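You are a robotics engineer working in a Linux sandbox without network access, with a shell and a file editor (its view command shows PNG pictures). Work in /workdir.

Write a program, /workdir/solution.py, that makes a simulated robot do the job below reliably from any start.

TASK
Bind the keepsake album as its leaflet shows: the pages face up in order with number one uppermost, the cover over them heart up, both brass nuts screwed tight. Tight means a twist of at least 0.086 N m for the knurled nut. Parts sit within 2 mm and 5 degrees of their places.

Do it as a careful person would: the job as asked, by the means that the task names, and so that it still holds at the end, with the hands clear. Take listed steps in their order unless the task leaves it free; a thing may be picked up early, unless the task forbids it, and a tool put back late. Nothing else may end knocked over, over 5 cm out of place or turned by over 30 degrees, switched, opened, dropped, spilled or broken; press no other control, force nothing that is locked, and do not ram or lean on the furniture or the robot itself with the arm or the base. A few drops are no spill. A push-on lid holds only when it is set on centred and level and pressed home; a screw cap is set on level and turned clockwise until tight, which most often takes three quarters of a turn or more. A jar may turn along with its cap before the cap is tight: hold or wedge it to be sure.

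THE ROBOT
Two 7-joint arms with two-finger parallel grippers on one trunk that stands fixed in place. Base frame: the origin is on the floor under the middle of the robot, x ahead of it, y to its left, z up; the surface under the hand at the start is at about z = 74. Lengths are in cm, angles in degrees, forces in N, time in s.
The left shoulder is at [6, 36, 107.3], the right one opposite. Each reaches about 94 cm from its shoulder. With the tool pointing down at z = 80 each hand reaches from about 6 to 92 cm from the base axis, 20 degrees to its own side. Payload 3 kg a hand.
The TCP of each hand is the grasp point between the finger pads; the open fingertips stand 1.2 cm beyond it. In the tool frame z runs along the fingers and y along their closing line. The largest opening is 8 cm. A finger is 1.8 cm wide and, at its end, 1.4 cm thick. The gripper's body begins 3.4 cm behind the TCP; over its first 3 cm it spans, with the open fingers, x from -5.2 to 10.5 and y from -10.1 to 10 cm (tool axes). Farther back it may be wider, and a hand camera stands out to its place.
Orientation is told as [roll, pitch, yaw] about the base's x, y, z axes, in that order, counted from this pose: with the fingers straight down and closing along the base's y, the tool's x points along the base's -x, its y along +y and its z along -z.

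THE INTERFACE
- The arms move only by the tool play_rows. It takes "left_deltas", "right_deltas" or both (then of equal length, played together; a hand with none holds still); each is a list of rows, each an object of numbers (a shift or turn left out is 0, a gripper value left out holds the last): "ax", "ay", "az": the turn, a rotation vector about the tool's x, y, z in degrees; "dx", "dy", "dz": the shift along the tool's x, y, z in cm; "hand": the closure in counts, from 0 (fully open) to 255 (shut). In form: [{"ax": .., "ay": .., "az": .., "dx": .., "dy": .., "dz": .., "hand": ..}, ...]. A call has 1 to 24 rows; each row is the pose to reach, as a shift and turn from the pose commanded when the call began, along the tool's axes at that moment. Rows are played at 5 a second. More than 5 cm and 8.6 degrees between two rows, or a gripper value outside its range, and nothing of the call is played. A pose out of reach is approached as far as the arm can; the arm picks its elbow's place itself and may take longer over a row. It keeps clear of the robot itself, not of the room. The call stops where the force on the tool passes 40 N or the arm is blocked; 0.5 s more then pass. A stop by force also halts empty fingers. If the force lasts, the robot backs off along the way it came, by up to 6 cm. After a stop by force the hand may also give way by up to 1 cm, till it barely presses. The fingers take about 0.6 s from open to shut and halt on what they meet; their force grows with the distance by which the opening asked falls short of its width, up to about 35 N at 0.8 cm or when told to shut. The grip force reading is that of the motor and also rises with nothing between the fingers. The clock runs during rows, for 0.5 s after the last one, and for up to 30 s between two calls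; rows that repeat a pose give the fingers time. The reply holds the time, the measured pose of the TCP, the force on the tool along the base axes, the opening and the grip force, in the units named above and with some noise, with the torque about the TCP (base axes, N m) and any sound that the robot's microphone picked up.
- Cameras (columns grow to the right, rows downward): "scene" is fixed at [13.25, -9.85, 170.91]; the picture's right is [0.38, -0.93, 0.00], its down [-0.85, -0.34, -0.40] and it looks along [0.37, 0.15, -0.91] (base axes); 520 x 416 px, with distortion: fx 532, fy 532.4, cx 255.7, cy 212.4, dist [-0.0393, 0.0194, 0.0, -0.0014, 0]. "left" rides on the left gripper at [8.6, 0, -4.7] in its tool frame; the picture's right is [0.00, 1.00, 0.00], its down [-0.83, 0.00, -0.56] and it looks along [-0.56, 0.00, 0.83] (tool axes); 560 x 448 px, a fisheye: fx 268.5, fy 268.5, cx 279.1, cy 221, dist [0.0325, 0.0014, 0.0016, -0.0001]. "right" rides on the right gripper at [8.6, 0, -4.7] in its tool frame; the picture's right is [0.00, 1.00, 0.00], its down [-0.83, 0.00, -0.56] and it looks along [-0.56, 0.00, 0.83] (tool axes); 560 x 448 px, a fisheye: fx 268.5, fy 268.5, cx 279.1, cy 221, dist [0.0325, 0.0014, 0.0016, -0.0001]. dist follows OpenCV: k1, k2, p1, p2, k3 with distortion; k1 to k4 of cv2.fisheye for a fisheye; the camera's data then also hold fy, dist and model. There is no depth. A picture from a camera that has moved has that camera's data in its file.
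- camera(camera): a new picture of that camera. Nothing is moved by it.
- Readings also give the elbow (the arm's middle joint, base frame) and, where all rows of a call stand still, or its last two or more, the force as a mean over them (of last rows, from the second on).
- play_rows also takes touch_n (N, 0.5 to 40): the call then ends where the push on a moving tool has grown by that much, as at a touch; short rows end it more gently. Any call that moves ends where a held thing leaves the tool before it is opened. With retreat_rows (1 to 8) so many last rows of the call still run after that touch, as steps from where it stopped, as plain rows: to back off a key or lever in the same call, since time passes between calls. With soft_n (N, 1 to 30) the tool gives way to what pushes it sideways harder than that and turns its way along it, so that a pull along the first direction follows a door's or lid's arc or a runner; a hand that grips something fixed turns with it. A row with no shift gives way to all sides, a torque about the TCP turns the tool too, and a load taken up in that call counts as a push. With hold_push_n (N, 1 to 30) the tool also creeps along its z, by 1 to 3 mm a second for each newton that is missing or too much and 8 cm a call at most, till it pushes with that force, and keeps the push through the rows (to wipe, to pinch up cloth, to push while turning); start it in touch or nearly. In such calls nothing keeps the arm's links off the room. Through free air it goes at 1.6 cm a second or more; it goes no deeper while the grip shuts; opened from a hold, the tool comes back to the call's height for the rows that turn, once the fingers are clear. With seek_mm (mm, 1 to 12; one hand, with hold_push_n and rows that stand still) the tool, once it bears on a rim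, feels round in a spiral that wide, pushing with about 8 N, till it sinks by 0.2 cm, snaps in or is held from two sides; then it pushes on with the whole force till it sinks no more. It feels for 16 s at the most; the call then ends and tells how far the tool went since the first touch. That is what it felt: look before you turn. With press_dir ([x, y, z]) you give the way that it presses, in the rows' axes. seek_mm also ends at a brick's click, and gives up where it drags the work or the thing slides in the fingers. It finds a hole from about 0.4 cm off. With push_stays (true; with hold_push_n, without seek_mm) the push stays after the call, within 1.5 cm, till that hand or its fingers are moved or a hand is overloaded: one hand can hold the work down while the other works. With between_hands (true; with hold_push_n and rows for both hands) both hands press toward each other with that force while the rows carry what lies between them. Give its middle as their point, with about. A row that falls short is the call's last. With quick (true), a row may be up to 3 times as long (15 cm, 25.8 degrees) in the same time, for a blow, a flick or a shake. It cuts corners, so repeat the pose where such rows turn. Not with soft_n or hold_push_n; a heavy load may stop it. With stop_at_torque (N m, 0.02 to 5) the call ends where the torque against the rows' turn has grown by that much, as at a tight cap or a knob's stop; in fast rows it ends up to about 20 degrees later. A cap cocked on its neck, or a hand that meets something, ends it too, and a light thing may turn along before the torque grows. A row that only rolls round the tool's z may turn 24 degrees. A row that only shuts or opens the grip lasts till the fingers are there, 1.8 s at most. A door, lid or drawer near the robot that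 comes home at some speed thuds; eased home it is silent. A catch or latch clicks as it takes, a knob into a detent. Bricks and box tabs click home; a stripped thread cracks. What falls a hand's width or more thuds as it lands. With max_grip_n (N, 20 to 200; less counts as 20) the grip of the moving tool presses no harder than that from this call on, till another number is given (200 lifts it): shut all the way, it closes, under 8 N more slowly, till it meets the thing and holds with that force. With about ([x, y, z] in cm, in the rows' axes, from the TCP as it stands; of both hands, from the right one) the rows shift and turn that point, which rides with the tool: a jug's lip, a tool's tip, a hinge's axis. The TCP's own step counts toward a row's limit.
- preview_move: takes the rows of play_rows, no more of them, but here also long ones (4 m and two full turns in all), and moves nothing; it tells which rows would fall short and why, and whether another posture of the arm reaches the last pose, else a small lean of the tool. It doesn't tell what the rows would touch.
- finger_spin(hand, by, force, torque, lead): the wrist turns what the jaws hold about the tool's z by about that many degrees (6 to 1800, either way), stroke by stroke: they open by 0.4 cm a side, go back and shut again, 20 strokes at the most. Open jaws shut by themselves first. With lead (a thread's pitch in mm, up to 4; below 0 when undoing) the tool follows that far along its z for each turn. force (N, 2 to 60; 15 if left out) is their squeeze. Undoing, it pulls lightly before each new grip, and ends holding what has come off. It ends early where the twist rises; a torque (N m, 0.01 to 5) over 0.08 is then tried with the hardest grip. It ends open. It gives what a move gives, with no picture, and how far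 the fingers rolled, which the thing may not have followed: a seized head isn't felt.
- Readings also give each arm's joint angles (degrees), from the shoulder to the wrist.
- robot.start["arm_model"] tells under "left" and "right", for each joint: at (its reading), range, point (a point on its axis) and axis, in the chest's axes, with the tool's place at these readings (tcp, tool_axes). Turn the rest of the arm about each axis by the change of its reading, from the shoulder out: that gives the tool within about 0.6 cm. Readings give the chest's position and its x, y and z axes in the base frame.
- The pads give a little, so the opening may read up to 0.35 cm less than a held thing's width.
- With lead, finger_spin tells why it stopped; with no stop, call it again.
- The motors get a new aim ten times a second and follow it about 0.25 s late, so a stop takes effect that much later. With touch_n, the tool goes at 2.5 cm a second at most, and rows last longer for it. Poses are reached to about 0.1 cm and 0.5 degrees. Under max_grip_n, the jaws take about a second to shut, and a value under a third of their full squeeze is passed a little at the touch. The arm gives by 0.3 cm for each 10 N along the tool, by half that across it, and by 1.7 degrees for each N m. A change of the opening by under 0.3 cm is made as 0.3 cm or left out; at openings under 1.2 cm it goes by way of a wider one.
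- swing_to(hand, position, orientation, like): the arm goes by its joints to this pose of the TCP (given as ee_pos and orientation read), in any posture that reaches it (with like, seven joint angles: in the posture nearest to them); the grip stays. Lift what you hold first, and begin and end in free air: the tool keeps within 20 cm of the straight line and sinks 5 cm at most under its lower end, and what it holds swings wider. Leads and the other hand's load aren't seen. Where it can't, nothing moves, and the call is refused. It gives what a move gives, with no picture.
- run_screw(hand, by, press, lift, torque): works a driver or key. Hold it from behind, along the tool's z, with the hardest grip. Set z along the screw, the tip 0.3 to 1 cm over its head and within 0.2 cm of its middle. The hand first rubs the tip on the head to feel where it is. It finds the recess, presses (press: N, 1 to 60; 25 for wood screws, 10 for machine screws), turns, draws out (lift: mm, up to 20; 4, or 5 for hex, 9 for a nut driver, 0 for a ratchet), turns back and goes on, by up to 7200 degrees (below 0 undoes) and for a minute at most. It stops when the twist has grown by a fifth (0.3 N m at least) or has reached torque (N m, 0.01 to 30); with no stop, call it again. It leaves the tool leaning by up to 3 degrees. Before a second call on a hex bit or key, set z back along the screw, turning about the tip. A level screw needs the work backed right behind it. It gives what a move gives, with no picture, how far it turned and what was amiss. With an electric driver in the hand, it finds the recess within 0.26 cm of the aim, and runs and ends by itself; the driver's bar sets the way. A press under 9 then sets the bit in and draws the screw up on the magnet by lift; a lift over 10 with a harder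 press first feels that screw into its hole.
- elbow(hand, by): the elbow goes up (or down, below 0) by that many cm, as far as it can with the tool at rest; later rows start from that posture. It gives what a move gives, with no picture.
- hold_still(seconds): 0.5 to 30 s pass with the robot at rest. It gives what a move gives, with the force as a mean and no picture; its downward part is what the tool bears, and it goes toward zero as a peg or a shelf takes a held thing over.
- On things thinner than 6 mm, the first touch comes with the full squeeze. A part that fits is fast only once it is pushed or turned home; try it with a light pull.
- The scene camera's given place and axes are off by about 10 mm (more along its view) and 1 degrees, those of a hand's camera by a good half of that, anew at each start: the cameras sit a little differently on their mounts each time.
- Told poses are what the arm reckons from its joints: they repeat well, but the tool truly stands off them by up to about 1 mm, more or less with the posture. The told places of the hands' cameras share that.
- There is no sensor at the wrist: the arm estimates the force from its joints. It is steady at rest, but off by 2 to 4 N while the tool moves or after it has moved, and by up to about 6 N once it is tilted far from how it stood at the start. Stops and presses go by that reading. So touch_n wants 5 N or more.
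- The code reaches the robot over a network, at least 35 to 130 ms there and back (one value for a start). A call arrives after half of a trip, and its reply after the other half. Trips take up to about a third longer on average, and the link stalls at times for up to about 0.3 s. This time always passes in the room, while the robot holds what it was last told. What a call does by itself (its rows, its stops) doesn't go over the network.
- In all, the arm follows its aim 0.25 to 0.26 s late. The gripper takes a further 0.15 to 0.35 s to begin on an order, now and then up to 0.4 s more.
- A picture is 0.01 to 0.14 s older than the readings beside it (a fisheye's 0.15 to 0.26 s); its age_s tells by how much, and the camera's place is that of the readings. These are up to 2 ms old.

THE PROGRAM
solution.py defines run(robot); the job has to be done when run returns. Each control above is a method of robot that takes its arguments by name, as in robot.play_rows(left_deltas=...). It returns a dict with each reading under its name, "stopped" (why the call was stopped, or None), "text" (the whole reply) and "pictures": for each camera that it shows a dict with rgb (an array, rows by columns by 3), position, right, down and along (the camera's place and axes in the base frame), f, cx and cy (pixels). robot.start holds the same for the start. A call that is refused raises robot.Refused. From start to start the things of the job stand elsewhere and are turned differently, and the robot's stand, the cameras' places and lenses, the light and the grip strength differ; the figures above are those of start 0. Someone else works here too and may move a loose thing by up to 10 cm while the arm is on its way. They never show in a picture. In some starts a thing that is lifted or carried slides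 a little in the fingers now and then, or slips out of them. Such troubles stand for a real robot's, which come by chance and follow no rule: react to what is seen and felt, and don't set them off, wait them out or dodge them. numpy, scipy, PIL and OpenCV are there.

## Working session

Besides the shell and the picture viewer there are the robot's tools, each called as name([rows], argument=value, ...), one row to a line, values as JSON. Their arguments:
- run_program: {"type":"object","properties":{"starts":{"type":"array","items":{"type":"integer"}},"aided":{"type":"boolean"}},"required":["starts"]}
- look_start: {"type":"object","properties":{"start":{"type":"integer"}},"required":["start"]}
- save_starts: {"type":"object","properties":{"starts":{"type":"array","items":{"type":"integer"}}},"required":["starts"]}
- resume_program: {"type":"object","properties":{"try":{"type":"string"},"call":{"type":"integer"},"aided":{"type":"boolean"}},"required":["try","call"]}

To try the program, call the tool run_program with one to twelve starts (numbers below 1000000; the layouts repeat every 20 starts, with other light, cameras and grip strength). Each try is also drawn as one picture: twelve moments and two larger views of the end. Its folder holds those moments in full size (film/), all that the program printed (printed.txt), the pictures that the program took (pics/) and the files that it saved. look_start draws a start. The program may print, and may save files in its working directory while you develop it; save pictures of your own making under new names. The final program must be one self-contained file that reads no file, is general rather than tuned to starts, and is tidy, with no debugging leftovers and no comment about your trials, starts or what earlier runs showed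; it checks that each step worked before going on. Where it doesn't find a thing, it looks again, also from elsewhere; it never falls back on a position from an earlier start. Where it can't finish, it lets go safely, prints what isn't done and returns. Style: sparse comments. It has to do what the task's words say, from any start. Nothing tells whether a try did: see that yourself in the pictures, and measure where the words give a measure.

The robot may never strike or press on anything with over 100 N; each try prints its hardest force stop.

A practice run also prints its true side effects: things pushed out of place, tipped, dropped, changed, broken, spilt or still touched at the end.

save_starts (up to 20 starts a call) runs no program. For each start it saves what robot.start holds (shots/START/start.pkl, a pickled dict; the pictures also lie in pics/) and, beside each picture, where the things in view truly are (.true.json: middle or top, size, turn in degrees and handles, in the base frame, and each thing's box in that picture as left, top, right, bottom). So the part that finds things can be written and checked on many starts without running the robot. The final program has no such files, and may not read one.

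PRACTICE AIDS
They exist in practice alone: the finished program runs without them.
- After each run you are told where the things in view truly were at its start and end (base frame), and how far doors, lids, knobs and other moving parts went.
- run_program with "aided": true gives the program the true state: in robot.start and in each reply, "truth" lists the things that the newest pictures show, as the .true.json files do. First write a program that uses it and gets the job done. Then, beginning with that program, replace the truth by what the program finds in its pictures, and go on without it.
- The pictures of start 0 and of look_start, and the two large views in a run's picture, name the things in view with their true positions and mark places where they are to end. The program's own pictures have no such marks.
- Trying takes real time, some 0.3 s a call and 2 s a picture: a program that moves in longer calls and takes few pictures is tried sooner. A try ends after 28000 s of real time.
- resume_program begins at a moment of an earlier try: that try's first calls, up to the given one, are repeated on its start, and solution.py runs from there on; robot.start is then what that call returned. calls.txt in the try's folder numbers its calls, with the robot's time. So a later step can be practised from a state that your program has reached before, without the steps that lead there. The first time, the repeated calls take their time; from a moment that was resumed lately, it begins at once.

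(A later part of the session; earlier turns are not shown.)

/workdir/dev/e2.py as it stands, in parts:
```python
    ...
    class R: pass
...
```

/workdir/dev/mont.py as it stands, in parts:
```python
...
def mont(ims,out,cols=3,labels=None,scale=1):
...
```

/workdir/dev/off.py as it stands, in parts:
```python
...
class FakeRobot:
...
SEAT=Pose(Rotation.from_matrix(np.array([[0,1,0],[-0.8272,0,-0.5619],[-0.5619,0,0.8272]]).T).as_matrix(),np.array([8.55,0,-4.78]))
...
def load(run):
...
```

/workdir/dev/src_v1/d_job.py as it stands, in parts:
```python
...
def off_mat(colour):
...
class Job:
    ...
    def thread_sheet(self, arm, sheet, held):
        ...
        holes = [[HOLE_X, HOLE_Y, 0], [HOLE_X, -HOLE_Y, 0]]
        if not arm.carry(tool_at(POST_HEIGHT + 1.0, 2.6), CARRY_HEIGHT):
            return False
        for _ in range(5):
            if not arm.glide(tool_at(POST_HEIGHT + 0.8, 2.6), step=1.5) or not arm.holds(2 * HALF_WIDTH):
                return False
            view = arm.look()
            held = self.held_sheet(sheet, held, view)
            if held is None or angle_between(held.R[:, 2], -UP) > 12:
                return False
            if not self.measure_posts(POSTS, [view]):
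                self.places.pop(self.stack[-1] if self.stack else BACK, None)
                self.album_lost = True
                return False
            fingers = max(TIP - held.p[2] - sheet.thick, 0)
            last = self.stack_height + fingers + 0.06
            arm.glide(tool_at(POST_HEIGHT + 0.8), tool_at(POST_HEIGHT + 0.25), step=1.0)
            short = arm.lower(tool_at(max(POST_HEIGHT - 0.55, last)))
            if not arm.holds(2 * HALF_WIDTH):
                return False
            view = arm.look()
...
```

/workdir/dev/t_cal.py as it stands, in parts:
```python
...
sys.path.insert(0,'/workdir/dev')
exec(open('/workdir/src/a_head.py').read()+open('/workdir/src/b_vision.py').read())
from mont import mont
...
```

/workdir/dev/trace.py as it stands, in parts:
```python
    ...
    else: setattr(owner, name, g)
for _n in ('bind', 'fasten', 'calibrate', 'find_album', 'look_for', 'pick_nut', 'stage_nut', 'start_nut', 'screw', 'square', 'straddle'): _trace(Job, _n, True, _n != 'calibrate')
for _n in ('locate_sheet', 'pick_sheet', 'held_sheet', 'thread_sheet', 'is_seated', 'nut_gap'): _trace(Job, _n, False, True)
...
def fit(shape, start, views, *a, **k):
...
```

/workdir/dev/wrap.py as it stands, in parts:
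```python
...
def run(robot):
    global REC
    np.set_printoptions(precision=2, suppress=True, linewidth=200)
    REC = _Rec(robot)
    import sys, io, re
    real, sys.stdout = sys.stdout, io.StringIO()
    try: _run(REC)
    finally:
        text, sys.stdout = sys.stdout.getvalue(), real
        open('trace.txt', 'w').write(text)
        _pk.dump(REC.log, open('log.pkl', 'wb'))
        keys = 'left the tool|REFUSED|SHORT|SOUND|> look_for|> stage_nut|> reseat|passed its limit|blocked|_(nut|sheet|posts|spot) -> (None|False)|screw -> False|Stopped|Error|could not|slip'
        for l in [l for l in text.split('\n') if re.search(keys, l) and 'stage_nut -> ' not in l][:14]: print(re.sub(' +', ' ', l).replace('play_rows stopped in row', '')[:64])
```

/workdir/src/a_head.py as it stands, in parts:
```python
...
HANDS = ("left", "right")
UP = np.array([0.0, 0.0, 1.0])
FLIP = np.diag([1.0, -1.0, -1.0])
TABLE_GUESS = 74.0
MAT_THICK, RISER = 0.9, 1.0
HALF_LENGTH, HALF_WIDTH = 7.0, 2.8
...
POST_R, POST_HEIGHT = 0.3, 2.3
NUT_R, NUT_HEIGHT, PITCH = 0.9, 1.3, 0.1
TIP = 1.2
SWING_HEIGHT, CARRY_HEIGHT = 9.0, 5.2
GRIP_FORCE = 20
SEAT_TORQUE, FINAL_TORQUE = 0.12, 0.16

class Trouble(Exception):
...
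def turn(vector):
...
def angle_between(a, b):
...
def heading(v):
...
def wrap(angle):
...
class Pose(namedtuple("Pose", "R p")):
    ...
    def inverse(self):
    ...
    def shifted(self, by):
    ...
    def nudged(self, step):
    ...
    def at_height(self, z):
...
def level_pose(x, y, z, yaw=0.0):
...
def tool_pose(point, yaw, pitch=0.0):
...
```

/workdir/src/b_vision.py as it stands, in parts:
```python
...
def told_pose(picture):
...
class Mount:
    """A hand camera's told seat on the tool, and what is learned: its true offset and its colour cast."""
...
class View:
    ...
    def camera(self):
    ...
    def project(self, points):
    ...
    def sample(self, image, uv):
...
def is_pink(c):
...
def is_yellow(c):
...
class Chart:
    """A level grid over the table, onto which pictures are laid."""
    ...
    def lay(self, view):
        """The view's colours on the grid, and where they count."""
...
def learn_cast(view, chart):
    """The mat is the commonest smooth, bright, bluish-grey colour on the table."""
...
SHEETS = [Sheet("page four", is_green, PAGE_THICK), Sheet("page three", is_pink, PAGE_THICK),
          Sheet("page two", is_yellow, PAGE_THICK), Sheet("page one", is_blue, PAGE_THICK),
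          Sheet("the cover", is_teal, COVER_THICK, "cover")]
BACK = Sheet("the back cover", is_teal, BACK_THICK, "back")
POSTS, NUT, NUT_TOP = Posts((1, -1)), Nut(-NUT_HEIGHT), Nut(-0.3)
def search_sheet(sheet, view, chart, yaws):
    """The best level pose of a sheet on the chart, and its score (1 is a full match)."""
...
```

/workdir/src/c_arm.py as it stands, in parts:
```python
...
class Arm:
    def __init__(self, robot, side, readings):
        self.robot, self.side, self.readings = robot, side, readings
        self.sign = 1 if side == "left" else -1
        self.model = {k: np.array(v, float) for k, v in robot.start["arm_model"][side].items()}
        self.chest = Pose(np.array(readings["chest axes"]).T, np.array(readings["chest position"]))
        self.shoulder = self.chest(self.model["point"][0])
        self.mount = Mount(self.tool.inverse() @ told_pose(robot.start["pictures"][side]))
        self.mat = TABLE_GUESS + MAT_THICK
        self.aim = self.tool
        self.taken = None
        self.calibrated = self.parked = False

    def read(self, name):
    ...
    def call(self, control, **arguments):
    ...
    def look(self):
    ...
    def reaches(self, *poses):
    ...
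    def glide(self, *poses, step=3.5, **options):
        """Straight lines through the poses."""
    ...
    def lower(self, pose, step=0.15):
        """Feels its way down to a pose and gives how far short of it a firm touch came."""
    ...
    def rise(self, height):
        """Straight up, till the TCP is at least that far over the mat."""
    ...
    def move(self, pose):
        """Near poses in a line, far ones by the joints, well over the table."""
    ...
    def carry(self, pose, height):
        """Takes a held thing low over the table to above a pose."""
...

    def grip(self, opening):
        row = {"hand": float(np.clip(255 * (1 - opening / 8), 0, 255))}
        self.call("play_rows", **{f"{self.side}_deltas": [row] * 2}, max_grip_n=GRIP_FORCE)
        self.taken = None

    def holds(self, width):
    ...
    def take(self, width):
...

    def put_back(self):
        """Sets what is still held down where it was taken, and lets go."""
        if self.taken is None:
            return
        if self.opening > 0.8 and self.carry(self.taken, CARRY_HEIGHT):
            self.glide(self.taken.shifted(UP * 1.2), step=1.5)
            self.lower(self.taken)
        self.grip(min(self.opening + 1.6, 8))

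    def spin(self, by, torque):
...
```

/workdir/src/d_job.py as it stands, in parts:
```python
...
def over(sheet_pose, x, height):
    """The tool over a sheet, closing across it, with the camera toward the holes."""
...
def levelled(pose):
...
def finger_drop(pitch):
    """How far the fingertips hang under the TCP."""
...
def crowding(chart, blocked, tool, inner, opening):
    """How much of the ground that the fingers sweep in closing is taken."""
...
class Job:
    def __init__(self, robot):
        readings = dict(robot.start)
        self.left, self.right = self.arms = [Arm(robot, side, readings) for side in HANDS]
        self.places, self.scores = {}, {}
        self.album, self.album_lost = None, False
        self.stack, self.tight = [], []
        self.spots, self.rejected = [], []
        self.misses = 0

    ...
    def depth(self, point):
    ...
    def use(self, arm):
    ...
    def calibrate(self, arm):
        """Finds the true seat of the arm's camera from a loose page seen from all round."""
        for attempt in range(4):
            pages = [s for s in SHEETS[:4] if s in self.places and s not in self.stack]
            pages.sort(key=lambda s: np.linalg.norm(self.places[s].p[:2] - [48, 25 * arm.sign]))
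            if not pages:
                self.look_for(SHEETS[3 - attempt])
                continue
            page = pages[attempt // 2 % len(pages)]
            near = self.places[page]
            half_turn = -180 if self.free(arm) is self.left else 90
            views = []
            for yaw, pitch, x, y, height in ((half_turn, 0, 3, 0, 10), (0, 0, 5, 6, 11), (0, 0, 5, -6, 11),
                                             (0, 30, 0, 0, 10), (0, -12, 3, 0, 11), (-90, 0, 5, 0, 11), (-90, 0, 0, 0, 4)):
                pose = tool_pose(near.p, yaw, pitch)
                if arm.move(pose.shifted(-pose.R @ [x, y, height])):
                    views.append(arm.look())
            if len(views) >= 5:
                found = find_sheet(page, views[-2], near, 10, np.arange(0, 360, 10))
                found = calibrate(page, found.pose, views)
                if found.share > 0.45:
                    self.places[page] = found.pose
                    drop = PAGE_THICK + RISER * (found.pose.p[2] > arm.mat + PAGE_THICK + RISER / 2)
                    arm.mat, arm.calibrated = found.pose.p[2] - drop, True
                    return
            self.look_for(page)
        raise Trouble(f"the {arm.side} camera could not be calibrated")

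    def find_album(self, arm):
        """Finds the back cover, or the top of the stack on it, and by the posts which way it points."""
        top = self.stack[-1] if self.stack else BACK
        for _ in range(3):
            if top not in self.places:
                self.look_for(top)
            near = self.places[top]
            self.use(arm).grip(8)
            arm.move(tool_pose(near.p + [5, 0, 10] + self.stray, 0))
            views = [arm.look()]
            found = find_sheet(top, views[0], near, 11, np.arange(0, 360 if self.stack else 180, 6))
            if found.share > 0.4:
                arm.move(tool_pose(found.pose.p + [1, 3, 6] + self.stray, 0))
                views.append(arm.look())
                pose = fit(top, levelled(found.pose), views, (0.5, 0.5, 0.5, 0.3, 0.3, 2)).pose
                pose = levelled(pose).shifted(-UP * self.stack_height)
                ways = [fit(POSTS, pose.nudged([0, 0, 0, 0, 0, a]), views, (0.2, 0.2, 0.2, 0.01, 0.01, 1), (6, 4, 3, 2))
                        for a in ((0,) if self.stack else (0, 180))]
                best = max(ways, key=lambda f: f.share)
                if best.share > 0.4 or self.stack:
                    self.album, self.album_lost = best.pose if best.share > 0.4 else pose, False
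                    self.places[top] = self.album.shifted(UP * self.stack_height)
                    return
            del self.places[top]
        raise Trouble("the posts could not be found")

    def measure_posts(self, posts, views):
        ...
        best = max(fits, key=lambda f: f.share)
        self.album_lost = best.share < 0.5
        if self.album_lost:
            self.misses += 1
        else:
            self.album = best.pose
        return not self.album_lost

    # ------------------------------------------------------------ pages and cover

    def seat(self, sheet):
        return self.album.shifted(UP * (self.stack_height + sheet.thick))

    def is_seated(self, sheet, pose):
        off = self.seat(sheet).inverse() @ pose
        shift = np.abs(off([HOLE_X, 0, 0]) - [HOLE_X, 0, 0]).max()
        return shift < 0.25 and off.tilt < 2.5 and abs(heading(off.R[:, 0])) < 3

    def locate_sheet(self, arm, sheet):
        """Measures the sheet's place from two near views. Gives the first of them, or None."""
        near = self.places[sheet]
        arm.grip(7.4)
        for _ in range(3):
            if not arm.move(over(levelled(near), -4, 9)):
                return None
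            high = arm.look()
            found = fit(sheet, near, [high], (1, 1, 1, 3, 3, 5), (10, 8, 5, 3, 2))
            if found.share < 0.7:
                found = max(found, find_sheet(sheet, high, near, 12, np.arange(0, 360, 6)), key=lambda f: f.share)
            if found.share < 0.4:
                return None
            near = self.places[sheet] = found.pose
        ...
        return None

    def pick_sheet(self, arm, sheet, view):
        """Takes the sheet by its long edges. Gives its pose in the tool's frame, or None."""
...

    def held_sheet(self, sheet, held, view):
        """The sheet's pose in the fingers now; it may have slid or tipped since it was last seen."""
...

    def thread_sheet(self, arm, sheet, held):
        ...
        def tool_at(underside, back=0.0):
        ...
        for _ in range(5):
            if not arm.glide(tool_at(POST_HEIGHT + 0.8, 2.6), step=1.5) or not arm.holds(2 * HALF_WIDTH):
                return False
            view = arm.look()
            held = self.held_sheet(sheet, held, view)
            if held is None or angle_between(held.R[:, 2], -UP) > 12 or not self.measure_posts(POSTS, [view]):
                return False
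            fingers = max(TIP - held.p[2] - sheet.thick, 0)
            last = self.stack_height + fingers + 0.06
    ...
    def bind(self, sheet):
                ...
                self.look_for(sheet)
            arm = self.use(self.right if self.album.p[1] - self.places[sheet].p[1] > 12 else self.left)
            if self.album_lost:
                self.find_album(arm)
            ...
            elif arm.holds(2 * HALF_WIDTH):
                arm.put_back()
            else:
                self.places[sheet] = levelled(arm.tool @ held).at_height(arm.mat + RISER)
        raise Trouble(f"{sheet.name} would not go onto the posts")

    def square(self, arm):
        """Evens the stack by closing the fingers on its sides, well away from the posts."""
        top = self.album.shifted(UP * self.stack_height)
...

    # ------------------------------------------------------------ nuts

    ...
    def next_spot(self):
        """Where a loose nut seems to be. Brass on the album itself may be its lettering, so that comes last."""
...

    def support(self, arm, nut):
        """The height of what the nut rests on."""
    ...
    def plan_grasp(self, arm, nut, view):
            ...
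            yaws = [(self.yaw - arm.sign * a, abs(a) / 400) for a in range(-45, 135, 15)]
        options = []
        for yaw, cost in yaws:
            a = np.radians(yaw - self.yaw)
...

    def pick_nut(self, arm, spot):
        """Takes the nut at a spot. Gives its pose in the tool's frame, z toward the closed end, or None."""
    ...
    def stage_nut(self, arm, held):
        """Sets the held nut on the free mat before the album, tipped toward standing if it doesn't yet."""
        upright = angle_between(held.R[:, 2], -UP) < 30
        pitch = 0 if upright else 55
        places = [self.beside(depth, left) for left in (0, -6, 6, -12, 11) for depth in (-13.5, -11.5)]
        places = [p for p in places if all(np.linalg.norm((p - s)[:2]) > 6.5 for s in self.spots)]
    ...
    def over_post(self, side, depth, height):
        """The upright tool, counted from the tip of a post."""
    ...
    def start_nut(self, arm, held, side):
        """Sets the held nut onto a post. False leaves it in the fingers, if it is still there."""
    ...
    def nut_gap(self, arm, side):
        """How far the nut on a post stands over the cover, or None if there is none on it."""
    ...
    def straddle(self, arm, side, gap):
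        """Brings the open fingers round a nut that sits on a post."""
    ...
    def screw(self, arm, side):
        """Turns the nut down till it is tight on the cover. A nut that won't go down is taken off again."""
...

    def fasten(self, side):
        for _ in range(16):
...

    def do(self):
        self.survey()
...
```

```bash
cd /workdir && rm -rf dev/src_v2 && cp -r src dev/src_v2 && python3 - <<'E'
import re
p='src/c_arm.py'; s=open(p).read()
s=s.replace('''    def grip(self, opening):
        row = {"hand": float(np.clip(255 * (1 - opening / 8), 0, 255))}
        self.call("play_rows", **{f"{self.side}_deltas": [row] * 2}, max_grip_n=GRIP_FORCE)
''','''    def grip(self, opening, force=GENTLE_GRIP):
        row = {"hand": float(np.clip(255 * (1 - opening / 8), 0, 255))}
        self.call("play_rows", **{f"{self.side}_deltas": [row] * 2}, max_grip_n=force)
''')
s=s.replace('''    def put_back(self):
        """Sets what is still held down where it was taken, and lets go."""
        if self.taken is None:
            return
        if self.opening > 0.8 and self.carry(self.taken, CARRY_HEIGHT):
            self.glide(self.taken.shifted(UP * 1.2), step=1.5)
            self.lower(self.taken)
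        self.grip(min(self.opening + 1.6, 8))
''','''    def put_back(self):
        """Sets what is still held down where it belongs, and lets go."""
        if self.home is None:
            return
        if self.opening > 0.8 and self.carry(self.home, CARRY_HEIGHT):
            self.glide(self.home.shifted(UP * 1.2), step=1.5)
            self.lower(self.home)
        self.grip(min(self.opening + 1.6, 8))
''')
s=s.replace('self.taken','self.home')
open(p,'w').write(s)

p='src/a_head.py'; s=open(p).read()
s=s.replace('GRIP_FORCE = 20\n','GENTLE_GRIP, FULL_GRIP = 20, 200\n')
open(p,'w').write(s)

p='src/d_job.py'; s=open(p).read()
def rep(a,b):
    global s
    assert s.count(a)==1,(s.count(a),a)
    s=s.replace(a,b)
def between(a,b,new):
    global s
    i=s.index(a); j=s.index(b,i)
    s=s[:i]+new+s[j:]
rep('''        self.places, self.scores = {}, {}
        self.album, self.album_lost = None, False
''','''        self.places, self.scores, self.homes = {}, {}, {}
        self.album, self.album_lost = None, False
''')
rep('''                pose = levelled(pose).shifted(-UP * self.stack_height)
                ways = [fit(POSTS, pose.nudged([0, 0, 0, 0, 0, a]), views, (0.2, 0.2, 0.2, 0.01, 0.01, 1), (6, 4, 3, 2))
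                        for a in ((0,) if self.stack else (0, 180))]
                best = max(ways, key=lambda f: f.share)
                if best.share > 0.4 or self.stack:
                    self.album, self.album_lost = best.pose if best.share > 0.4 else pose, False
                    self.places[top] = self.album.shifted(UP * self.stack_height)
                    return
''','''                ways = [levelled(pose).nudged([0, 0, -self.stack_height, 0, 0, a]) for a in (0, 180)]
                if self.album:
                    ways = [max(ways, key=lambda way: way.R[:, 0] @ self.album.R[:, 0])]
                best = max((fit(POSTS, way, views, (0.2, 0.2, 0.2, 0.01, 0.01, 1), (6, 4, 3, 2)) for way in ways),
                           key=lambda f: f.share)
                if best.share > 0.4 or self.album:
                    self.album, self.album_lost = best.pose if best.share > 0.4 else ways[0], False
                    self.reseat(arm, self.homes.setdefault(BACK, self.album))
                    self.places[top] = self.album.shifted(UP * self.stack_height)
                    return
''')
rep('np.arange(0, 360 if self.stack else 180, 6)','np.arange(0, 360, 6)')
rep('''    # ------------------------------------------------------------ pages and cover
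''','''    # ------------------------------------------------------------ the album as a whole

    def clasp(self, arm):
        """Closes the fingers on the sides of the whole stack, well away from the posts."""
        for x in (-3, -1):
            arm.grip(7.4)
            top = over(self.album, x, TIP + self.stack_height)
            if arm.move(top.shifted(UP * 2.5)) and arm.glide(top.shifted(UP * 0.4), step=1.5):
                if arm.lower(over(self.album, x, TIP - 0.25), 0.3) < 0.3:
                    arm.grip(0)
                    return True
                arm.rise(SWING_HEIGHT)
        return False

    def reseat(self, arm, holder):
        """Sets the album back between the corners that hold it, if it has left them."""
        ends = [[-HALF_LENGTH, 0, 0], [HALF_LENGTH, 0, 0]]
        if np.abs(self.album(ends) - holder(ends)).max() > 0.3 and self.clasp(arm):
            arm.home = holder @ self.album.inverse() @ arm.aim
            arm.put_back()
            arm.rise(SWING_HEIGHT)
            self.album = holder

    def square(self, arm):
        """Evens the edges of the stack."""
        if self.clasp(arm) and arm.opening > 2 * HALF_WIDTH + 0.04:
            arm.grip(6.4)
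            arm.grip(0, FULL_GRIP)
        if arm.opening > 2 * HALF_WIDTH + 0.15:
            print("The edges of the stack are not quite even.")
        arm.grip(7.4)

    # ------------------------------------------------------------ pages and cover
''')
between('    def pick_sheet(self','    def held_sheet(self','''    def feel_face(self, arm, pose):
        """The pose of a level sheet, with its height taken by touch."""
        arm.grip(1.5)
        arm.glide(over(pose, 0, TIP + 0.6), step=1.5)
        touched = arm.lower(over(pose, 0, TIP - 0.7), 0.1) > 0
        felt = pose.at_height(arm.tool.p[2] - TIP) if touched else pose
        arm.glide(over(felt, 0, TIP + 0.6))
        arm.grip(7.4)
        return felt

    def pick_sheet(self, arm, sheet, view):
        """Takes the sheet by its long edges. Gives its pose in the tool's frame, or None."""
        pose, reach = self.places[sheet], sheet.thick
        chart = Chart(pose.p, 10, pose.p[2], 8)
        colour, seen = chart.lay(view)
        blocked = off_mat(colour) & seen
        if pose.tilt < 2.5:
            pose = levelled(pose)
            on_risers = abs(pose.p[2] - sheet.thick - RISER - arm.mat) < 0.2 and np.linalg.norm(pose.p - self.album.p) > 14
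            # Elsewhere it may lie on another sheet, which the fingers must not catch.
            pose, reach = (pose, reach + 0.25) if on_risers else (self.feel_face(arm, pose), reach - 0.09)
        x = min((0, 1, 2, 3), key=lambda x: crowding(chart, blocked, over(pose, x, 0), 3.3, 7.4) + 0.04 * x)
        arm.glide(over(pose, x, TIP + 0.6), step=1.5)
        short = arm.lower(over(pose, x, TIP - reach))
        if short < reach - 0.12:
            if short:
                arm.glide(arm.aim.shifted(UP * 0.03))
            if arm.take(2 * HALF_WIDTH):
                held = Pose(FLIP, (arm.tool.inverse() @ pose).p * [1, 0, 1])
                arm.home = self.homes.setdefault(sheet, pose) @ held.inverse()
                return held
            arm.grip(7.4)
        arm.rise(SWING_HEIGHT)
        return None

''')
rep('''            if not arm.glide(tool_at(POST_HEIGHT + 0.8, 2.6), step=1.5) or not arm.holds(2 * HALF_WIDTH):
                return False
''','''            lookout = tool_at(POST_HEIGHT + 0.8, 2.6).shifted(0.7 * self.album_lost * self.stray)
            if not arm.glide(lookout, step=1.5) or not arm.holds(2 * HALF_WIDTH):
                return False
''')
rep('''            if held is None or angle_between(held.R[:, 2], -UP) > 12 or not self.measure_posts(POSTS, [view]):
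                return False
''','''            if held is None or angle_between(held.R[:, 2], -UP) > 12:
                return False
            if not self.measure_posts(POSTS, [view]):
                continue
''')
rep('''            arm = self.use(self.right if self.album.p[1] - self.places[sheet].p[1] > 12 else self.left)
''','''            home = self.homes.get(sheet, self.places[sheet])
            arm = self.use(self.right if home.p[1] < self.album.p[1] else self.left)
''')
rep('''                arm.put_back()
            else:
                self.places[sheet] = levelled''','''                arm.put_back()
                self.places[sheet] = self.homes[sheet]
            else:
                self.places[sheet] = levelled''')
between('    def square(self, arm):\n        """Evens the stack by','    # ------------------------------------------------------------ nuts','')
between('        views = []\n        for place in places:','    def support(','''        views = []
        yaws = (0, 40, -40, 80, -80) if self.depth(spot) < 3 else (0,)
        for place in places:
            for pitch, yaw in product((0, 20, -15), yaws):
                pose = tool_pose(spot + self.stray, self.yaw + yaw, pitch)
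                pose = pose.shifted(-pose.R @ place)
                excess = max(self.depth(pose.p) - max(self.depth(spot), 11), 0)
                pose = pose.shifted(-excess * turn(UP * self.yaw)[:, 0])
                pose = pose.at_height(max(pose.p[2], arm.mat + CARRY_HEIGHT))
                if arm.reaches(pose) and arm.move(pose):
                    views.append(arm.look())
                    break
        return views

''')
between('        options = []\n        for yaw, cost in yaws:','    def pick_nut(','''        pitches = [(-20, 0.0), (0, 0.5)] if nut.tilt > 135 else [(0, 0.0), (-20, 2.0)]

        def placed(yaw, pitch, x, opening):
            tool = tool_pose(middle, yaw, pitch)
            along = (ground + 0.22 + finger_drop(pitch) - middle[2]) / np.cos(np.radians(pitch))
            tool = tool.shifted(-tool.R @ [x, 0, along])
            return 6 * crowding(chart, blocked, tool, NUT_R, opening) + abs(x) + (3.2 - opening) / 7, tool, opening

        options = []
        for (yaw, yaw_cost), (pitch, pitch_cost) in product(yaws, pitches + [(20, 2.0)]):
            a = np.radians(yaw - self.yaw)
            extent = max(2.3 * abs(np.cos(a)) + 10 * abs(np.sin(a)), -10.5 * np.cos(a)) + 6 * (pitch > 0)
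            near_leaflet = max(self.depth(middle) + extent - 16.5, 0)
            cost, *grasp = min((placed(yaw, pitch, x, opening) for x in (0, 0.25, -0.25, 0.5, -0.5) for opening in (3.2, 2.5)),
                               key=lambda option: option[0])
            options.append((cost + yaw_cost + pitch_cost + near_leaflet, *grasp))
        options.sort(key=lambda option: option[0])
        return next((o[1:] for o in options if arm.reaches(o[1], o[1].at_height(arm.mat + CARRY_HEIGHT))), None)

''')
rep('''        upright = angle_between(held.R[:, 2], -UP) < 30
        pitch = 0 if upright else 55
''','''        needed = wrap(heading([-held.R[2, 2], held.R[0, 2]]) - 45) + 45
        upright = abs(needed) < 30
        pitch = needed if upright else 55 * (needed > 0)
''')
between('    def fasten(self','    def do(self','''    def refind_nut(self, arm, side):
        """Straddles a nut that has come to sit on the post without the fingers."""
        gap = self.nut_gap(arm, side)
        if gap is not None:
            self.straddle(arm, side, gap)
        return gap is not None

    def bring_nut(self, side):
        """One attempt to get a nut onto a post. True leaves the left fingers round it there."""
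        spot = self.next_spot()
        if spot is None:
            return self.refind_nut(self.use(self.left), side)
        upright = tool_pose(spot, self.yaw)
        able = [a for a in self.arms if a.reaches(upright.shifted(UP * 0.7), upright.shifted(UP * CARRY_HEIGHT))]
        arm = self.use(able[0] if able else min(self.arms, key=lambda a: np.linalg.norm(spot - a.shoulder)))
        held = self.pick_nut(arm, spot)
        if held is None:
            self.misses += 1
            return False
        ready = arm is self.left and angle_between(held.R[:, 2], -UP) < 5 and abs(held.p[0]) < 0.15
        if ready and self.start_nut(arm, held, side):
            return True
        if arm.holds(2 * NUT_R):
            self.stage_nut(arm, held)
            return False
        at_post = np.linalg.norm(arm.tool.p - self.over_post(side, 0, 1.5).p) < 1.5
        return ready and at_post and self.refind_nut(arm, side)

    def fasten(self, side):
        for _ in range(16):
            if self.album_lost:
                self.find_album(self.left)
            if self.bring_nut(side) and self.screw(self.left, side):
                return
        raise Trouble("a nut could not be screwed on")

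''')
open(p,'w').write(s)
E
sed -i "s/'screw', 'square', 'straddle')/'screw', 'square', 'straddle', 'clasp', 'feel_face')/" dev/trace.py
sed -i 's/|> reseat|/|> feel_face|/' dev/wrap.py
dev/mk.sh; python3 - <<'E'
import json
for s in range(20):
    th={}
    for c in ['scene','left','right']:
        for t in json.load(open(f'/workdir/shots/{s}/pics/000_{c}.true.json'))['things']:
            th[(t['name'],tuple(t['centre']))]=t
    print(s,[(t['centre'][:2]) for t in th.values() if 'back' in t['name']],[(t['centre'],t['tilt']) for t in th.values() if 'nut' in t['name']])
E
```

```text
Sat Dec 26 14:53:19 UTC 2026
0 [[55.2, -5.6]] [([35.0, -0.5, 75.5], 0), ([44.8, -3.4, 75.5], 0)]
1 [[50.2, 4.4]] [([52.3, -8.5, 75.5], 0), ([29.8, -11.3, 75.5], 0)]
2 [[50.2, 4.4]] [([60.3, 4.6, 75.5], 0), ([44.0, 9.4, 75.5], 0)]
3 [[55.2, -5.6]] [([41.3, -7.2, 75.5], 0), ([36.1, -36.0, 75.5], 0)]
4 [[50.2, -0.6]] [([35.0, -26.1, 75.5], 0), ([60.4, -15.3, 75.5], 0)]
5 [[50.2, -5.6]] [([38.7, -12.6, 75.5], 0), ([30.8, -11.7, 75.5], 0)]
6 [[50.2, -5.6]] [([37.8, -17.5, 75.5], 0), ([28.1, -25.0, 74.9], 85)]
7 [[50.2, -5.6]] [([55.5, -10.9, 75.5], 0), ([29.5, -23.1, 75.5], 0)]
8 [[50.2, 4.4]] [([42.5, -5.8, 75.5], 0), ([33.5, -1.8, 75.5], 0)]
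9 [[50.2, 4.4]] [([41.4, -26.7, 75.5], 0), ([50.8, -10.4, 75.5], 0)]
10 [[55.2, -0.6]] [([40.5, 3.2, 75.5], 0), ([38.5, -27.1, 75.5], 0)]
11 [[55.2, -5.6]] [([30.9, 3.0, 74.6], 180), ([35.7, -5.3, 75.5], 0)]
12 [[50.2, -0.6]] [([41.1, -1.6, 75.5], 0), ([64.4, -26.4, 74.6], 0)]
13 [[50.2, -0.6]] [([41.1, -17.5, 75.5], 0), ([61.7, -10.6, 75.5], 0)]
14 [[50.2, -10.6]] [([37.4, -16.9, 75.5], 0), ([48.1, -25.8, 75.5], 0)]
15 [[50.2, 4.4]] [([56.5, -5.0, 75.5], 0), ([33.5, 2.8, 75.5], 0)]
16 [[50.2, 4.4]] [([47.6, -30.7, 75.5], 0), ([35.6, -4.1, 75.5], 0)]
17 [[50.2, 4.4]] [([28.3, -23.9, 74.9], 90), ([28.3, -13.7, 74.6], 0)]
18 [[60.2, 4.4]] [([50.0, 11.5, 75.5], 0), ([53.4, -2.6, 75.5], 0)]
19 [[50.2, 4.4]] [([33.6, -22.5, 75.5], 0), ([48.8, -6.4, 75.5], 0)]
```

```bash
cd /workdir && cat dev/mont.py; python3 - <<'E'
exec(open('dev/off.py').read())
ims=[]
for r in ['009_start14','009_start6']:
    V=load(r); ks=sorted(V)[:2]
    v=V[ks[0]]; print(v.mount.cast)
    ims.append(np.uint8(v.rgb))
    c=v.colour
    ims.append(np.uint8(255*np.stack([is_pink(c),is_yellow(c),(v.rgb>250).any(-1)*1.0],-1)))
mont(ims,'dev/o.png',2)
E
```

```text
import sys,pickle
from PIL import Image,ImageDraw
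def mont(ims,out,cols=3,labels=None,scale=1):
    ims=[Image.fromarray(i) if not isinstance(i,Image.Image) else i for i in ims]
    if scale!=1: ims=[i.resize((int(i.width*scale),int(i.height*scale)),Image.LANCZOS) for i in ims]
    w=max(i.width for i in ims);h=max(i.height for i in ims)
    W=Image.new('RGB',(w*cols,h*((len(ims)+cols-1)//cols)))
    for k,i in enumerate(ims):
        W.paste(i,(k%cols*w,k//cols*h))
        if labels: ImageDraw.Draw(W).text((k%cols*w+3,k//cols*h+3),str(labels[k]),fill=(255,255,0))
    W.save(out)
if __name__=='__main__':
    L=pickle.load(open(sys.argv[1]+'/log.pkl','rb'))
    if len(sys.argv)>3: L=[L[int(i)] for i in sys.argv[3].split(',')]
    mont([l[2]['rgb'] for l in L],'dev/m.png',int(sys.argv[2]),[l[0] for l in L])
[0. 0.]
[0. 0.]
```

View /workdir/dev/o.png

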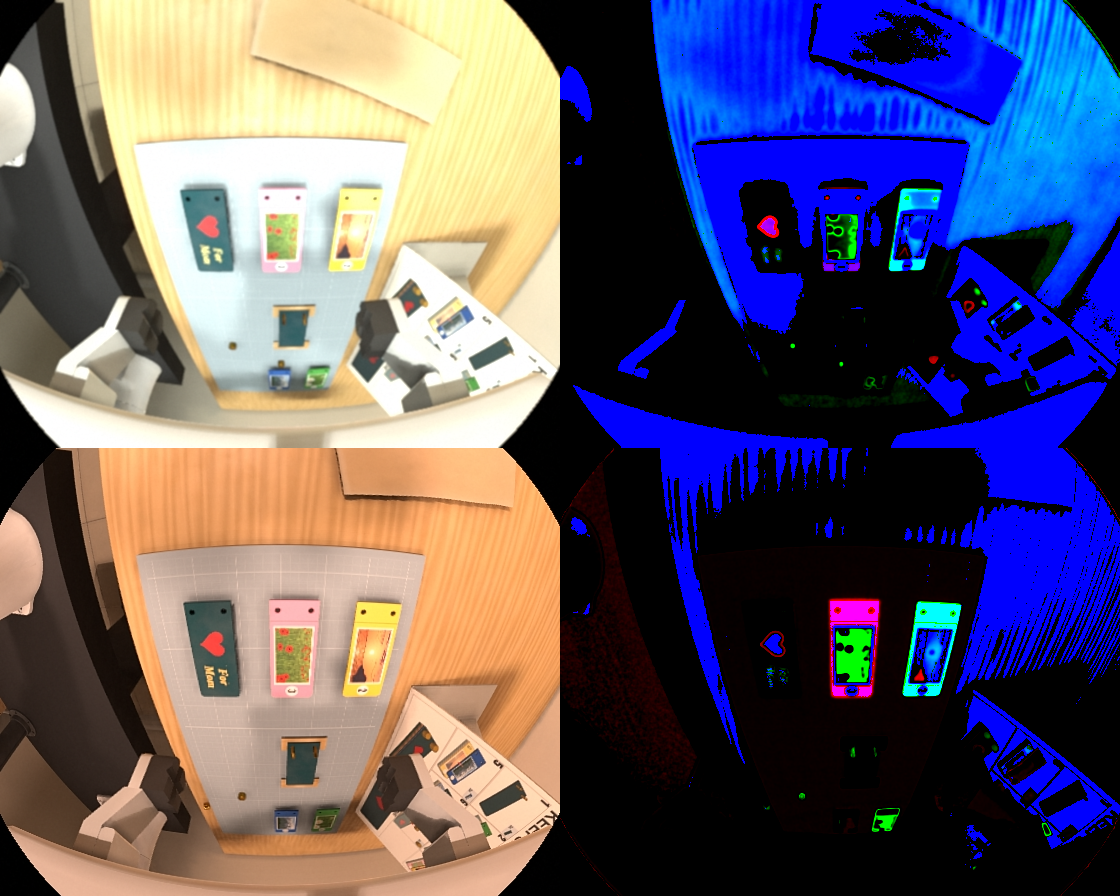

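```bash
cd /workdir && cat > dev/t_bright.py <<'E'
exec(open('dev/off.py').read())
import json
for n in sorted(int(x.split('/')[-1]) for x in glob.glob('shots/*')):
    r=FakeRobot(n); out=[]
    th={}
    for c in ['scene','left','right']:
        for t in json.load(open(f'shots/{n}/pics/000_{c}.true.json'))['things']: th[t['name']]=t
    b=th['keepsake album project board']['centre']
    for side in HANDS:
        v=View(r.start['pictures'][side],Mount(SEAT),8)
        ch=Chart(b,np.array([15,36]),74.9,2); seen=ch.lay(v)[1]
        px=v.sample(v.rgb,v.project(ch.points))[seen]
        out.append((np.median(px,0).round(),np.percentile(px,80,axis=0).round()))
    print(n,*out)
E
python3 dev/t_bright.py | sed 's/array//g'
```

```text
0 (([152., 164., 172.], dtype=float32), ([169., 181., 195.], dtype=float32)) (([161., 168., 159.], dtype=float32), ([182., 192., 197.], dtype=float32))
1 (([182., 190., 189.], dtype=float32), ([193., 203., 206.], dtype=float32)) (([137., 139., 135.], dtype=float32), ([170., 174., 172.], dtype=float32))
2 (([180., 181., 176.], dtype=float32), ([209., 213., 214.], dtype=float32)) (([157., 167., 165.], dtype=float32), ([213., 225., 228.], dtype=float32))
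3 (([163., 164., 162.], dtype=float32), ([185., 190., 195.], dtype=float32)) (([155., 168., 177.], dtype=float32), ([187., 200., 208.], dtype=float32))
4 (([211., 213., 205.], dtype=float32), ([230., 229., 223.], dtype=float32)) (([191., 190., 168.], dtype=float32), ([215., 215., 205.], dtype=float32))
5 (([167., 174., 172.], dtype=float32), ([186., 200., 209.], dtype=float32)) (([154., 173., 176.], dtype=float32), ([188., 212., 228.], dtype=float32))
6 (([189., 158., 139.], dtype=float32), ([206., 174., 158.], dtype=float32)) (([150., 158., 152.], dtype=float32), ([176., 189., 191.], dtype=float32))
7 (([156., 174., 175.], dtype=float32), ([169., 186., 193.], dtype=float32)) (([145., 155., 146.], dtype=float32), ([163., 174., 176.], dtype=float32))
8 (([143., 145., 140.], dtype=float32), ([178., 187., 187.], dtype=float32)) (([137., 141., 137.], dtype=float32), ([175., 182., 179.], dtype=float32))
9 (([163., 173., 176.], dtype=float32), ([174., 186., 191.], dtype=float32)) (([149., 155., 154.], dtype=float32), ([169., 176., 181.], dtype=float32))
10 (([145., 152., 152.], dtype=float32), ([163., 170., 172.], dtype=float32)) (([152., 158., 157.], dtype=float32), ([173., 178., 178.], dtype=float32))
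11 (([118., 122., 113.], dtype=float32), ([138., 144., 137.], dtype=float32)) (([118., 126., 123.], dtype=float32), ([154., 165., 164.], dtype=float32))
12 (([137., 143., 147.], dtype=float32), ([159., 167., 174.], dtype=float32)) (([146., 153., 151.], dtype=float32), ([174., 183., 189.], dtype=float32))
13 (([153., 150., 130.], dtype=float32), ([165., 169., 156.], dtype=float32)) (([173., 176., 158.], dtype=float32), ([202., 209., 199.], dtype=float32))
14 (([190., 201., 194.], dtype=float32), ([208., 223., 221.], dtype=float32)) (([177., 196., 194.], dtype=float32), ([203., 220., 219.], dtype=float32))
15 (([148., 154., 149.], dtype=float32), ([160., 171., 170.], dtype=float32)) (([125., 136., 124.], dtype=float32), ([160., 172., 169.], dtype=float32))
16 (([153., 165., 165.], dtype=float32), ([180., 197., 204.], dtype=float32)) (([139., 149., 147.], dtype=float32), ([174., 188., 193.], dtype=float32))
17 (([159., 170., 170.], dtype=float32), ([183., 196., 197.], dtype=float32)) (([147., 161., 159.], dtype=float32), ([177., 194., 201.], dtype=float32))
18 (([145., 151., 154.], dtype=float32), ([168., 174., 178.], dtype=float32)) (([153., 156., 153.], dtype=float32), ([181., 183., 183.], dtype=float32))
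19 (([124., 136., 141.], dtype=float32), ([137., 151., 158.], dtype=float32)) (([151., 166., 163.], dtype=float32), ([167., 184., 188.], dtype=float32))
26 (([177., 190., 191.], dtype=float32), ([185., 198., 204.], dtype=float32)) (([164., 173., 165.], dtype=float32), ([178., 188., 190.], dtype=float32))
31 (([144., 141., 133.], dtype=float32), ([161., 168., 166.], dtype=float32)) (([151., 155., 145.], dtype=float32), ([191., 196., 193.], dtype=float32))
32 (([155., 158., 156.], dtype=float32), ([174., 177., 178.], dtype=float32)) (([162., 169., 170.], dtype=float32), ([198., 204., 207.], dtype=float32))
37 (([143., 139., 131.], dtype=float32), ([166., 169., 168.], dtype=float32)) (([155., 160., 155.], dtype=float32), ([188., 199., 202.], dtype=float32))
46 (([147., 158., 159.], dtype=float32), ([161., 169., 171.], dtype=float32)) (([157., 167., 160.], dtype=float32), ([176., 188., 187.], dtype=float32))
51 (([157., 160., 153.], dtype=float32), ([175., 183., 181.], dtype=float32)) (([191., 184., 169.], dtype=float32), ([233., 226., 217.], dtype=float32))
57 (([172., 182., 176.], dtype=float32), ([193., 206., 202.], dtype=float32)) (([150., 151., 133.], dtype=float32), ([167., 170., 157.], dtype=float32))
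```

```bash
cd /workdir && cat > dev/t_gain.py <<'E'
exec(open('dev/off.py').read())
import sys
from multiprocessing import Pool
NAME={'the cover':'front cover','the back cover':'back cover'}
def regain(l,g,m):
    p=dict(l[2]); p['rgb']=np.clip(np.float32(p['rgb'])*g,0,255); return View(p,m,l[3][l[1]+'_width'])
def one(a):
    r,g=a; g=np.array(g)
    L=pickle.load(open(f'/workdir/runs/{r}/log.pkl','rb'))
    T={}
    for l in L[:2]: T.update({t['name']:t for t in l[3]['truth']})
    S=[]; cast={}
    for l in L[:2]:
        R,p,o,c=l[3]['mount']; m=Mount(Pose(R,p)); v=regain(l,g,m); learn_cast(v, Chart((50, 0), np.array([25, 50]), 74.9, 3)); S.append(v); cast[l[1]]=m.cast
    line='%s %s '%(r[9:],g)
    for s in [*SHEETS,BACK]:
        t=[t for n,t in T.items() if NAME.get(s.name,s.name) in n][0]
        res=[]
        for v in S:
            score,pose=search_sheet(s,v,Chart((50, 0), np.array([27, 52]), TABLE_GUESS + 2, 3),(90,270)); score-=0.005*np.linalg.norm((pose.p-v.camera.p)[:2])
            res.append((score,np.linalg.norm(pose.p[:2]-t['centre'][:2])>2 or (s is not BACK and abs(wrap(heading(pose.R[:,0])-90))>20)))
        b=max(res); line+=' | %s %.2f%s'%(s.name[-4:],b[0],'X' if b[1] else ' ')
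        if s is BACK: continue
        sh=[];er=[]
        for l in L[2:]:
            R,p,o,c=l[3]['mount']
            tt=[x for x in l[3]['truth'] if x['name']==t['name']]
            if not tt or not o.any(): continue
            tt=tt[0]; P=level_pose(*tt['centre'][:2],tt['centre'][2]+s.thick/2,90)
            d=(told_pose(l[2])@Pose(R,p).inverse()).p-P.p
            if abs(d[0])>1 or abs(d[1]+2)>3 or d[2]>10 or tt['tilt']>1: continue
            m=Mount(Pose(R,p)); m.offset=o; m.cast=cast[l[1]]
            f=fit(s,P.nudged([.2,-.2,.1,0,0,1]),[regain(l,g,m)],(1,1,1,3,3,5),(10,8,5,3,2))
            sh.append(f.share); er.append(np.linalg.norm((f.pose.p-P.p)[:2]))
        if sh: line+=' %.2f e%.2f'%(min(sh),max(er))
    return line
if __name__=='__main__':
    J=[('009_start14',g) for g in ([1,1,1],[1.15]*3,[1.25,1.1,1],[1,1.1,1.2])]+[('009_start6',g) for g in ([1,1,1],[1.15]*3,[1.3]*3)]+[('009_start2',g) for g in ([1,1,1],[1.2]*3,[1.35,1.15,1],[.55]*3)]+[('009_start11',g) for g in ([1,1,1],[.7]*3)]
    with Pool(4) as P:
        for l in P.map(one,J): print(l)
E
nproc; time python3 dev/t_gain.py
```

```text
2
14 [1 1 1]  | four 0.75  0.00 e1.98 | hree 0.25X 0.00 e0.53 |  two 0.44  0.02 e2.17 |  one 0.86  0.00 e0.28 | over 0.59  0.90 e0.12 | over 0.74 
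14 [1.15 1.15 1.15]  | four 0.76  0.00 e2.13 | hree 0.16X 0.00 e1.19 |  two 0.24  0.02 e1.94 |  one 0.86  0.00 e0.28 | over 0.40  0.92 e0.12 | over 0.74 
14 [1.25 1.1  1.  ]  | four 0.75  0.00 e0.55 | hree 0.24X 0.00 e0.88 |  two 0.24X 0.00 e1.14 |  one 0.86  0.28 e1.45 | over 0.25X 0.03 e0.42 | over 0.75 
14 [1.  1.1 1.2]  | four 0.76  0.00 e1.34 | hree 0.27X 0.00 e0.81 |  two 0.21  0.02 e1.66 |  one 0.86  0.00 e0.28 | over 0.59  0.93 e0.12 | over 0.74 
6 [1 1 1]  | four 0.86  0.00 e0.62 | hree 0.32  0.00 e0.98 |  two 0.61  0.01 e1.69 |  one 0.92  0.00 e0.28 | over 0.70  0.86 e0.04 | over 0.75 
6 [1.15 1.15 1.15]  | four 0.86  0.00 e0.70 | hree 0.09X 0.00 e1.30 |  two 0.24  0.02 e1.70 |  one 0.92  0.00 e0.28 | over 0.69  0.86 e0.04 | over 0.75 
6 [1.3 1.3 1.3]  | four 0.86  0.00 e0.80 | hree 0.09X 0.00 e1.44 |  two 0.25  0.02 e1.73 |  one 0.92  0.00 e0.28 | over 0.53  0.86 e0.04 | over 0.75 
2 [1 1 1]  | four 0.75  0.00 e1.07 | hree 0.67  0.00 e1.29 |  two 0.83  0.01 e1.39 |  one 0.73  0.00 e0.28 | over 0.78  0.90 e0.11 | over 0.73 
2 [1.2 1.2 1.2]  | four 0.75  0.00 e1.04 | hree 0.55  0.00 e1.07 |  two 0.76  0.01 e1.20 |  one 0.72  0.00 e0.28 | over 0.78  0.90 e0.11 | over 0.73 
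2 [1.35 1.15 1.  ]  | four 0.75  0.00 e1.03 | hree 0.27X 0.00 e1.99 |  two 0.55  0.01 e1.25 |  one 0.73  0.00 e0.28 | over 0.78  0.90 e0.12 | over 0.73 
2 [0.55 0.55 0.55]  | four 0.75  0.00 e0.72 | hree 0.67  0.00 e1.09 |  two 0.83  0.01 e1.17 |  one 0.73  0.00 e0.28 | over 0.76  0.91 e0.12 | over 0.71 
11 [1 1 1]  | four 0.88  0.00 e1.54 | hree 0.74  0.00 e1.77 |  two 0.73  0.02 e1.06 |  one 0.86  0.00 e0.38 | over 0.68  0.88 e0.06 | over 0.75 
11 [0.7 0.7 0.7]  | four 0.88  0.00 e0.65 | hree 0.74  0.00 e1.75 |  two 0.73  0.01 e2.01 |  one 0.87  0.00 e0.38 | over 0.67  0.88 e0.06 | over 0.74 
real	0m21.990s
user	0m38.508s
sys	0m2.281s
```

```bash
cd /workdir && python3 - <<'E'
p='dev/t_gain.py'; s=open(p).read()
s=s.replace("            m=Mount(Pose(R,p)); m.offset=o;","            if any(0<x['centre'][2]-tt['centre'][2] and np.hypot(*np.subtract(x['centre'],tt['centre'])[:2])<4 for x in l[3]['truth'] if 'page' in x['name'] or 'front' in x['name']): continue\n            m=Mount(Pose(R,p)); m.offset=o;")
s=s.replace('Pool(4)','Pool(2)')
open(p,'w').write(s)
E
python3 dev/t_gain.py
python3 - <<'E'
exec(open('dev/off.py').read())
L=pickle.load(open('runs/009_start14/log.pkl','rb'))
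ims=[]
for l in L:
    if l[1]=='left' and len(ims)<12: ims.append(l[2]['rgb'])
mont(ims,'dev/o.png',4,scale=0.7)
E
```

```text
14 [1 1 1]  | four 0.75  0.94 e0.10 | hree 0.25X 0.83 e0.08 |  two 0.44  0.85 e0.10 |  one 0.86  0.94 e0.05 | over 0.59  0.90 e0.12 | over 0.74 
14 [1.15 1.15 1.15]  | four 0.76  0.93 e0.10 | hree 0.16X 0.76 e0.07 |  two 0.24  0.86 e0.10 |  one 0.86  0.91 e0.05 | over 0.40  0.92 e0.12 | over 0.74 
14 [1.25 1.1  1.  ]  | four 0.75  0.95 e0.10 | hree 0.24X 0.73 e0.07 |  two 0.24X 0.88 e0.09 |  one 0.86  0.93 e0.05 | over 0.25X 0.03 e0.42 | over 0.75 
14 [1.  1.1 1.2]  | four 0.76  0.93 e0.10 | hree 0.27X 0.82 e0.08 |  two 0.21  0.87 e0.10 |  one 0.86  0.91 e0.05 | over 0.59  0.93 e0.12 | over 0.74 
6 [1 1 1]  | four 0.86  0.57 e0.07 | hree 0.32  0.97 e0.04 |  two 0.61  0.88 e0.05 |  one 0.92  0.96 e0.10 | over 0.70  0.86 e0.04 | over 0.75 
6 [1.15 1.15 1.15]  | four 0.86  0.57 e0.07 | hree 0.09X 0.95 e0.05 |  two 0.24  0.88 e0.05 |  one 0.92  0.96 e0.10 | over 0.69  0.86 e0.04 | over 0.75 
6 [1.3 1.3 1.3]  | four 0.86  0.58 e0.08 | hree 0.09X 0.88 e0.05 |  two 0.25  0.88 e0.06 |  one 0.92  0.93 e0.10 | over 0.53  0.86 e0.04 | over 0.75 
2 [1 1 1]  | four 0.75  0.89 e0.07 | hree 0.67  0.89 e0.08 |  two 0.83  0.87 e0.12 |  one 0.73  0.93 e0.02 | over 0.78  0.90 e0.11 | over 0.73 
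2 [1.2 1.2 1.2]  | four 0.75  0.91 e0.07 | hree 0.55  0.91 e0.10 |  two 0.76  0.87 e0.12 |  one 0.72  0.93 e0.02 | over 0.78  0.90 e0.11 | over 0.73 
2 [1.35 1.15 1.  ]  | four 0.75  0.92 e0.07 | hree 0.27X 0.75 e0.09 |  two 0.55  0.87 e0.13 |  one 0.73  0.94 e0.02 | over 0.78  0.90 e0.12 | over 0.73 
2 [0.55 0.55 0.55]  | four 0.75  0.93 e0.07 | hree 0.67  0.88 e0.08 |  two 0.83  0.86 e0.12 |  one 0.73  0.93 e0.02 | over 0.76  0.91 e0.12 | over 0.71 
11 [1 1 1]  | four 0.88  0.92 e0.17 | hree 0.74  0.88 e0.11 |  two 0.73  0.87 e0.13 |  one 0.86  0.96 e0.14 | over 0.68  0.88 e0.06 | over 0.75 
11 [0.7 0.7 0.7]  | four 0.88  0.90 e0.18 | hree 0.74  0.88 e0.11 |  two 0.73  0.86 e0.13 |  one 0.87  0.95 e0.14 | over 0.67  0.88 e0.06 | over 0.74 
```

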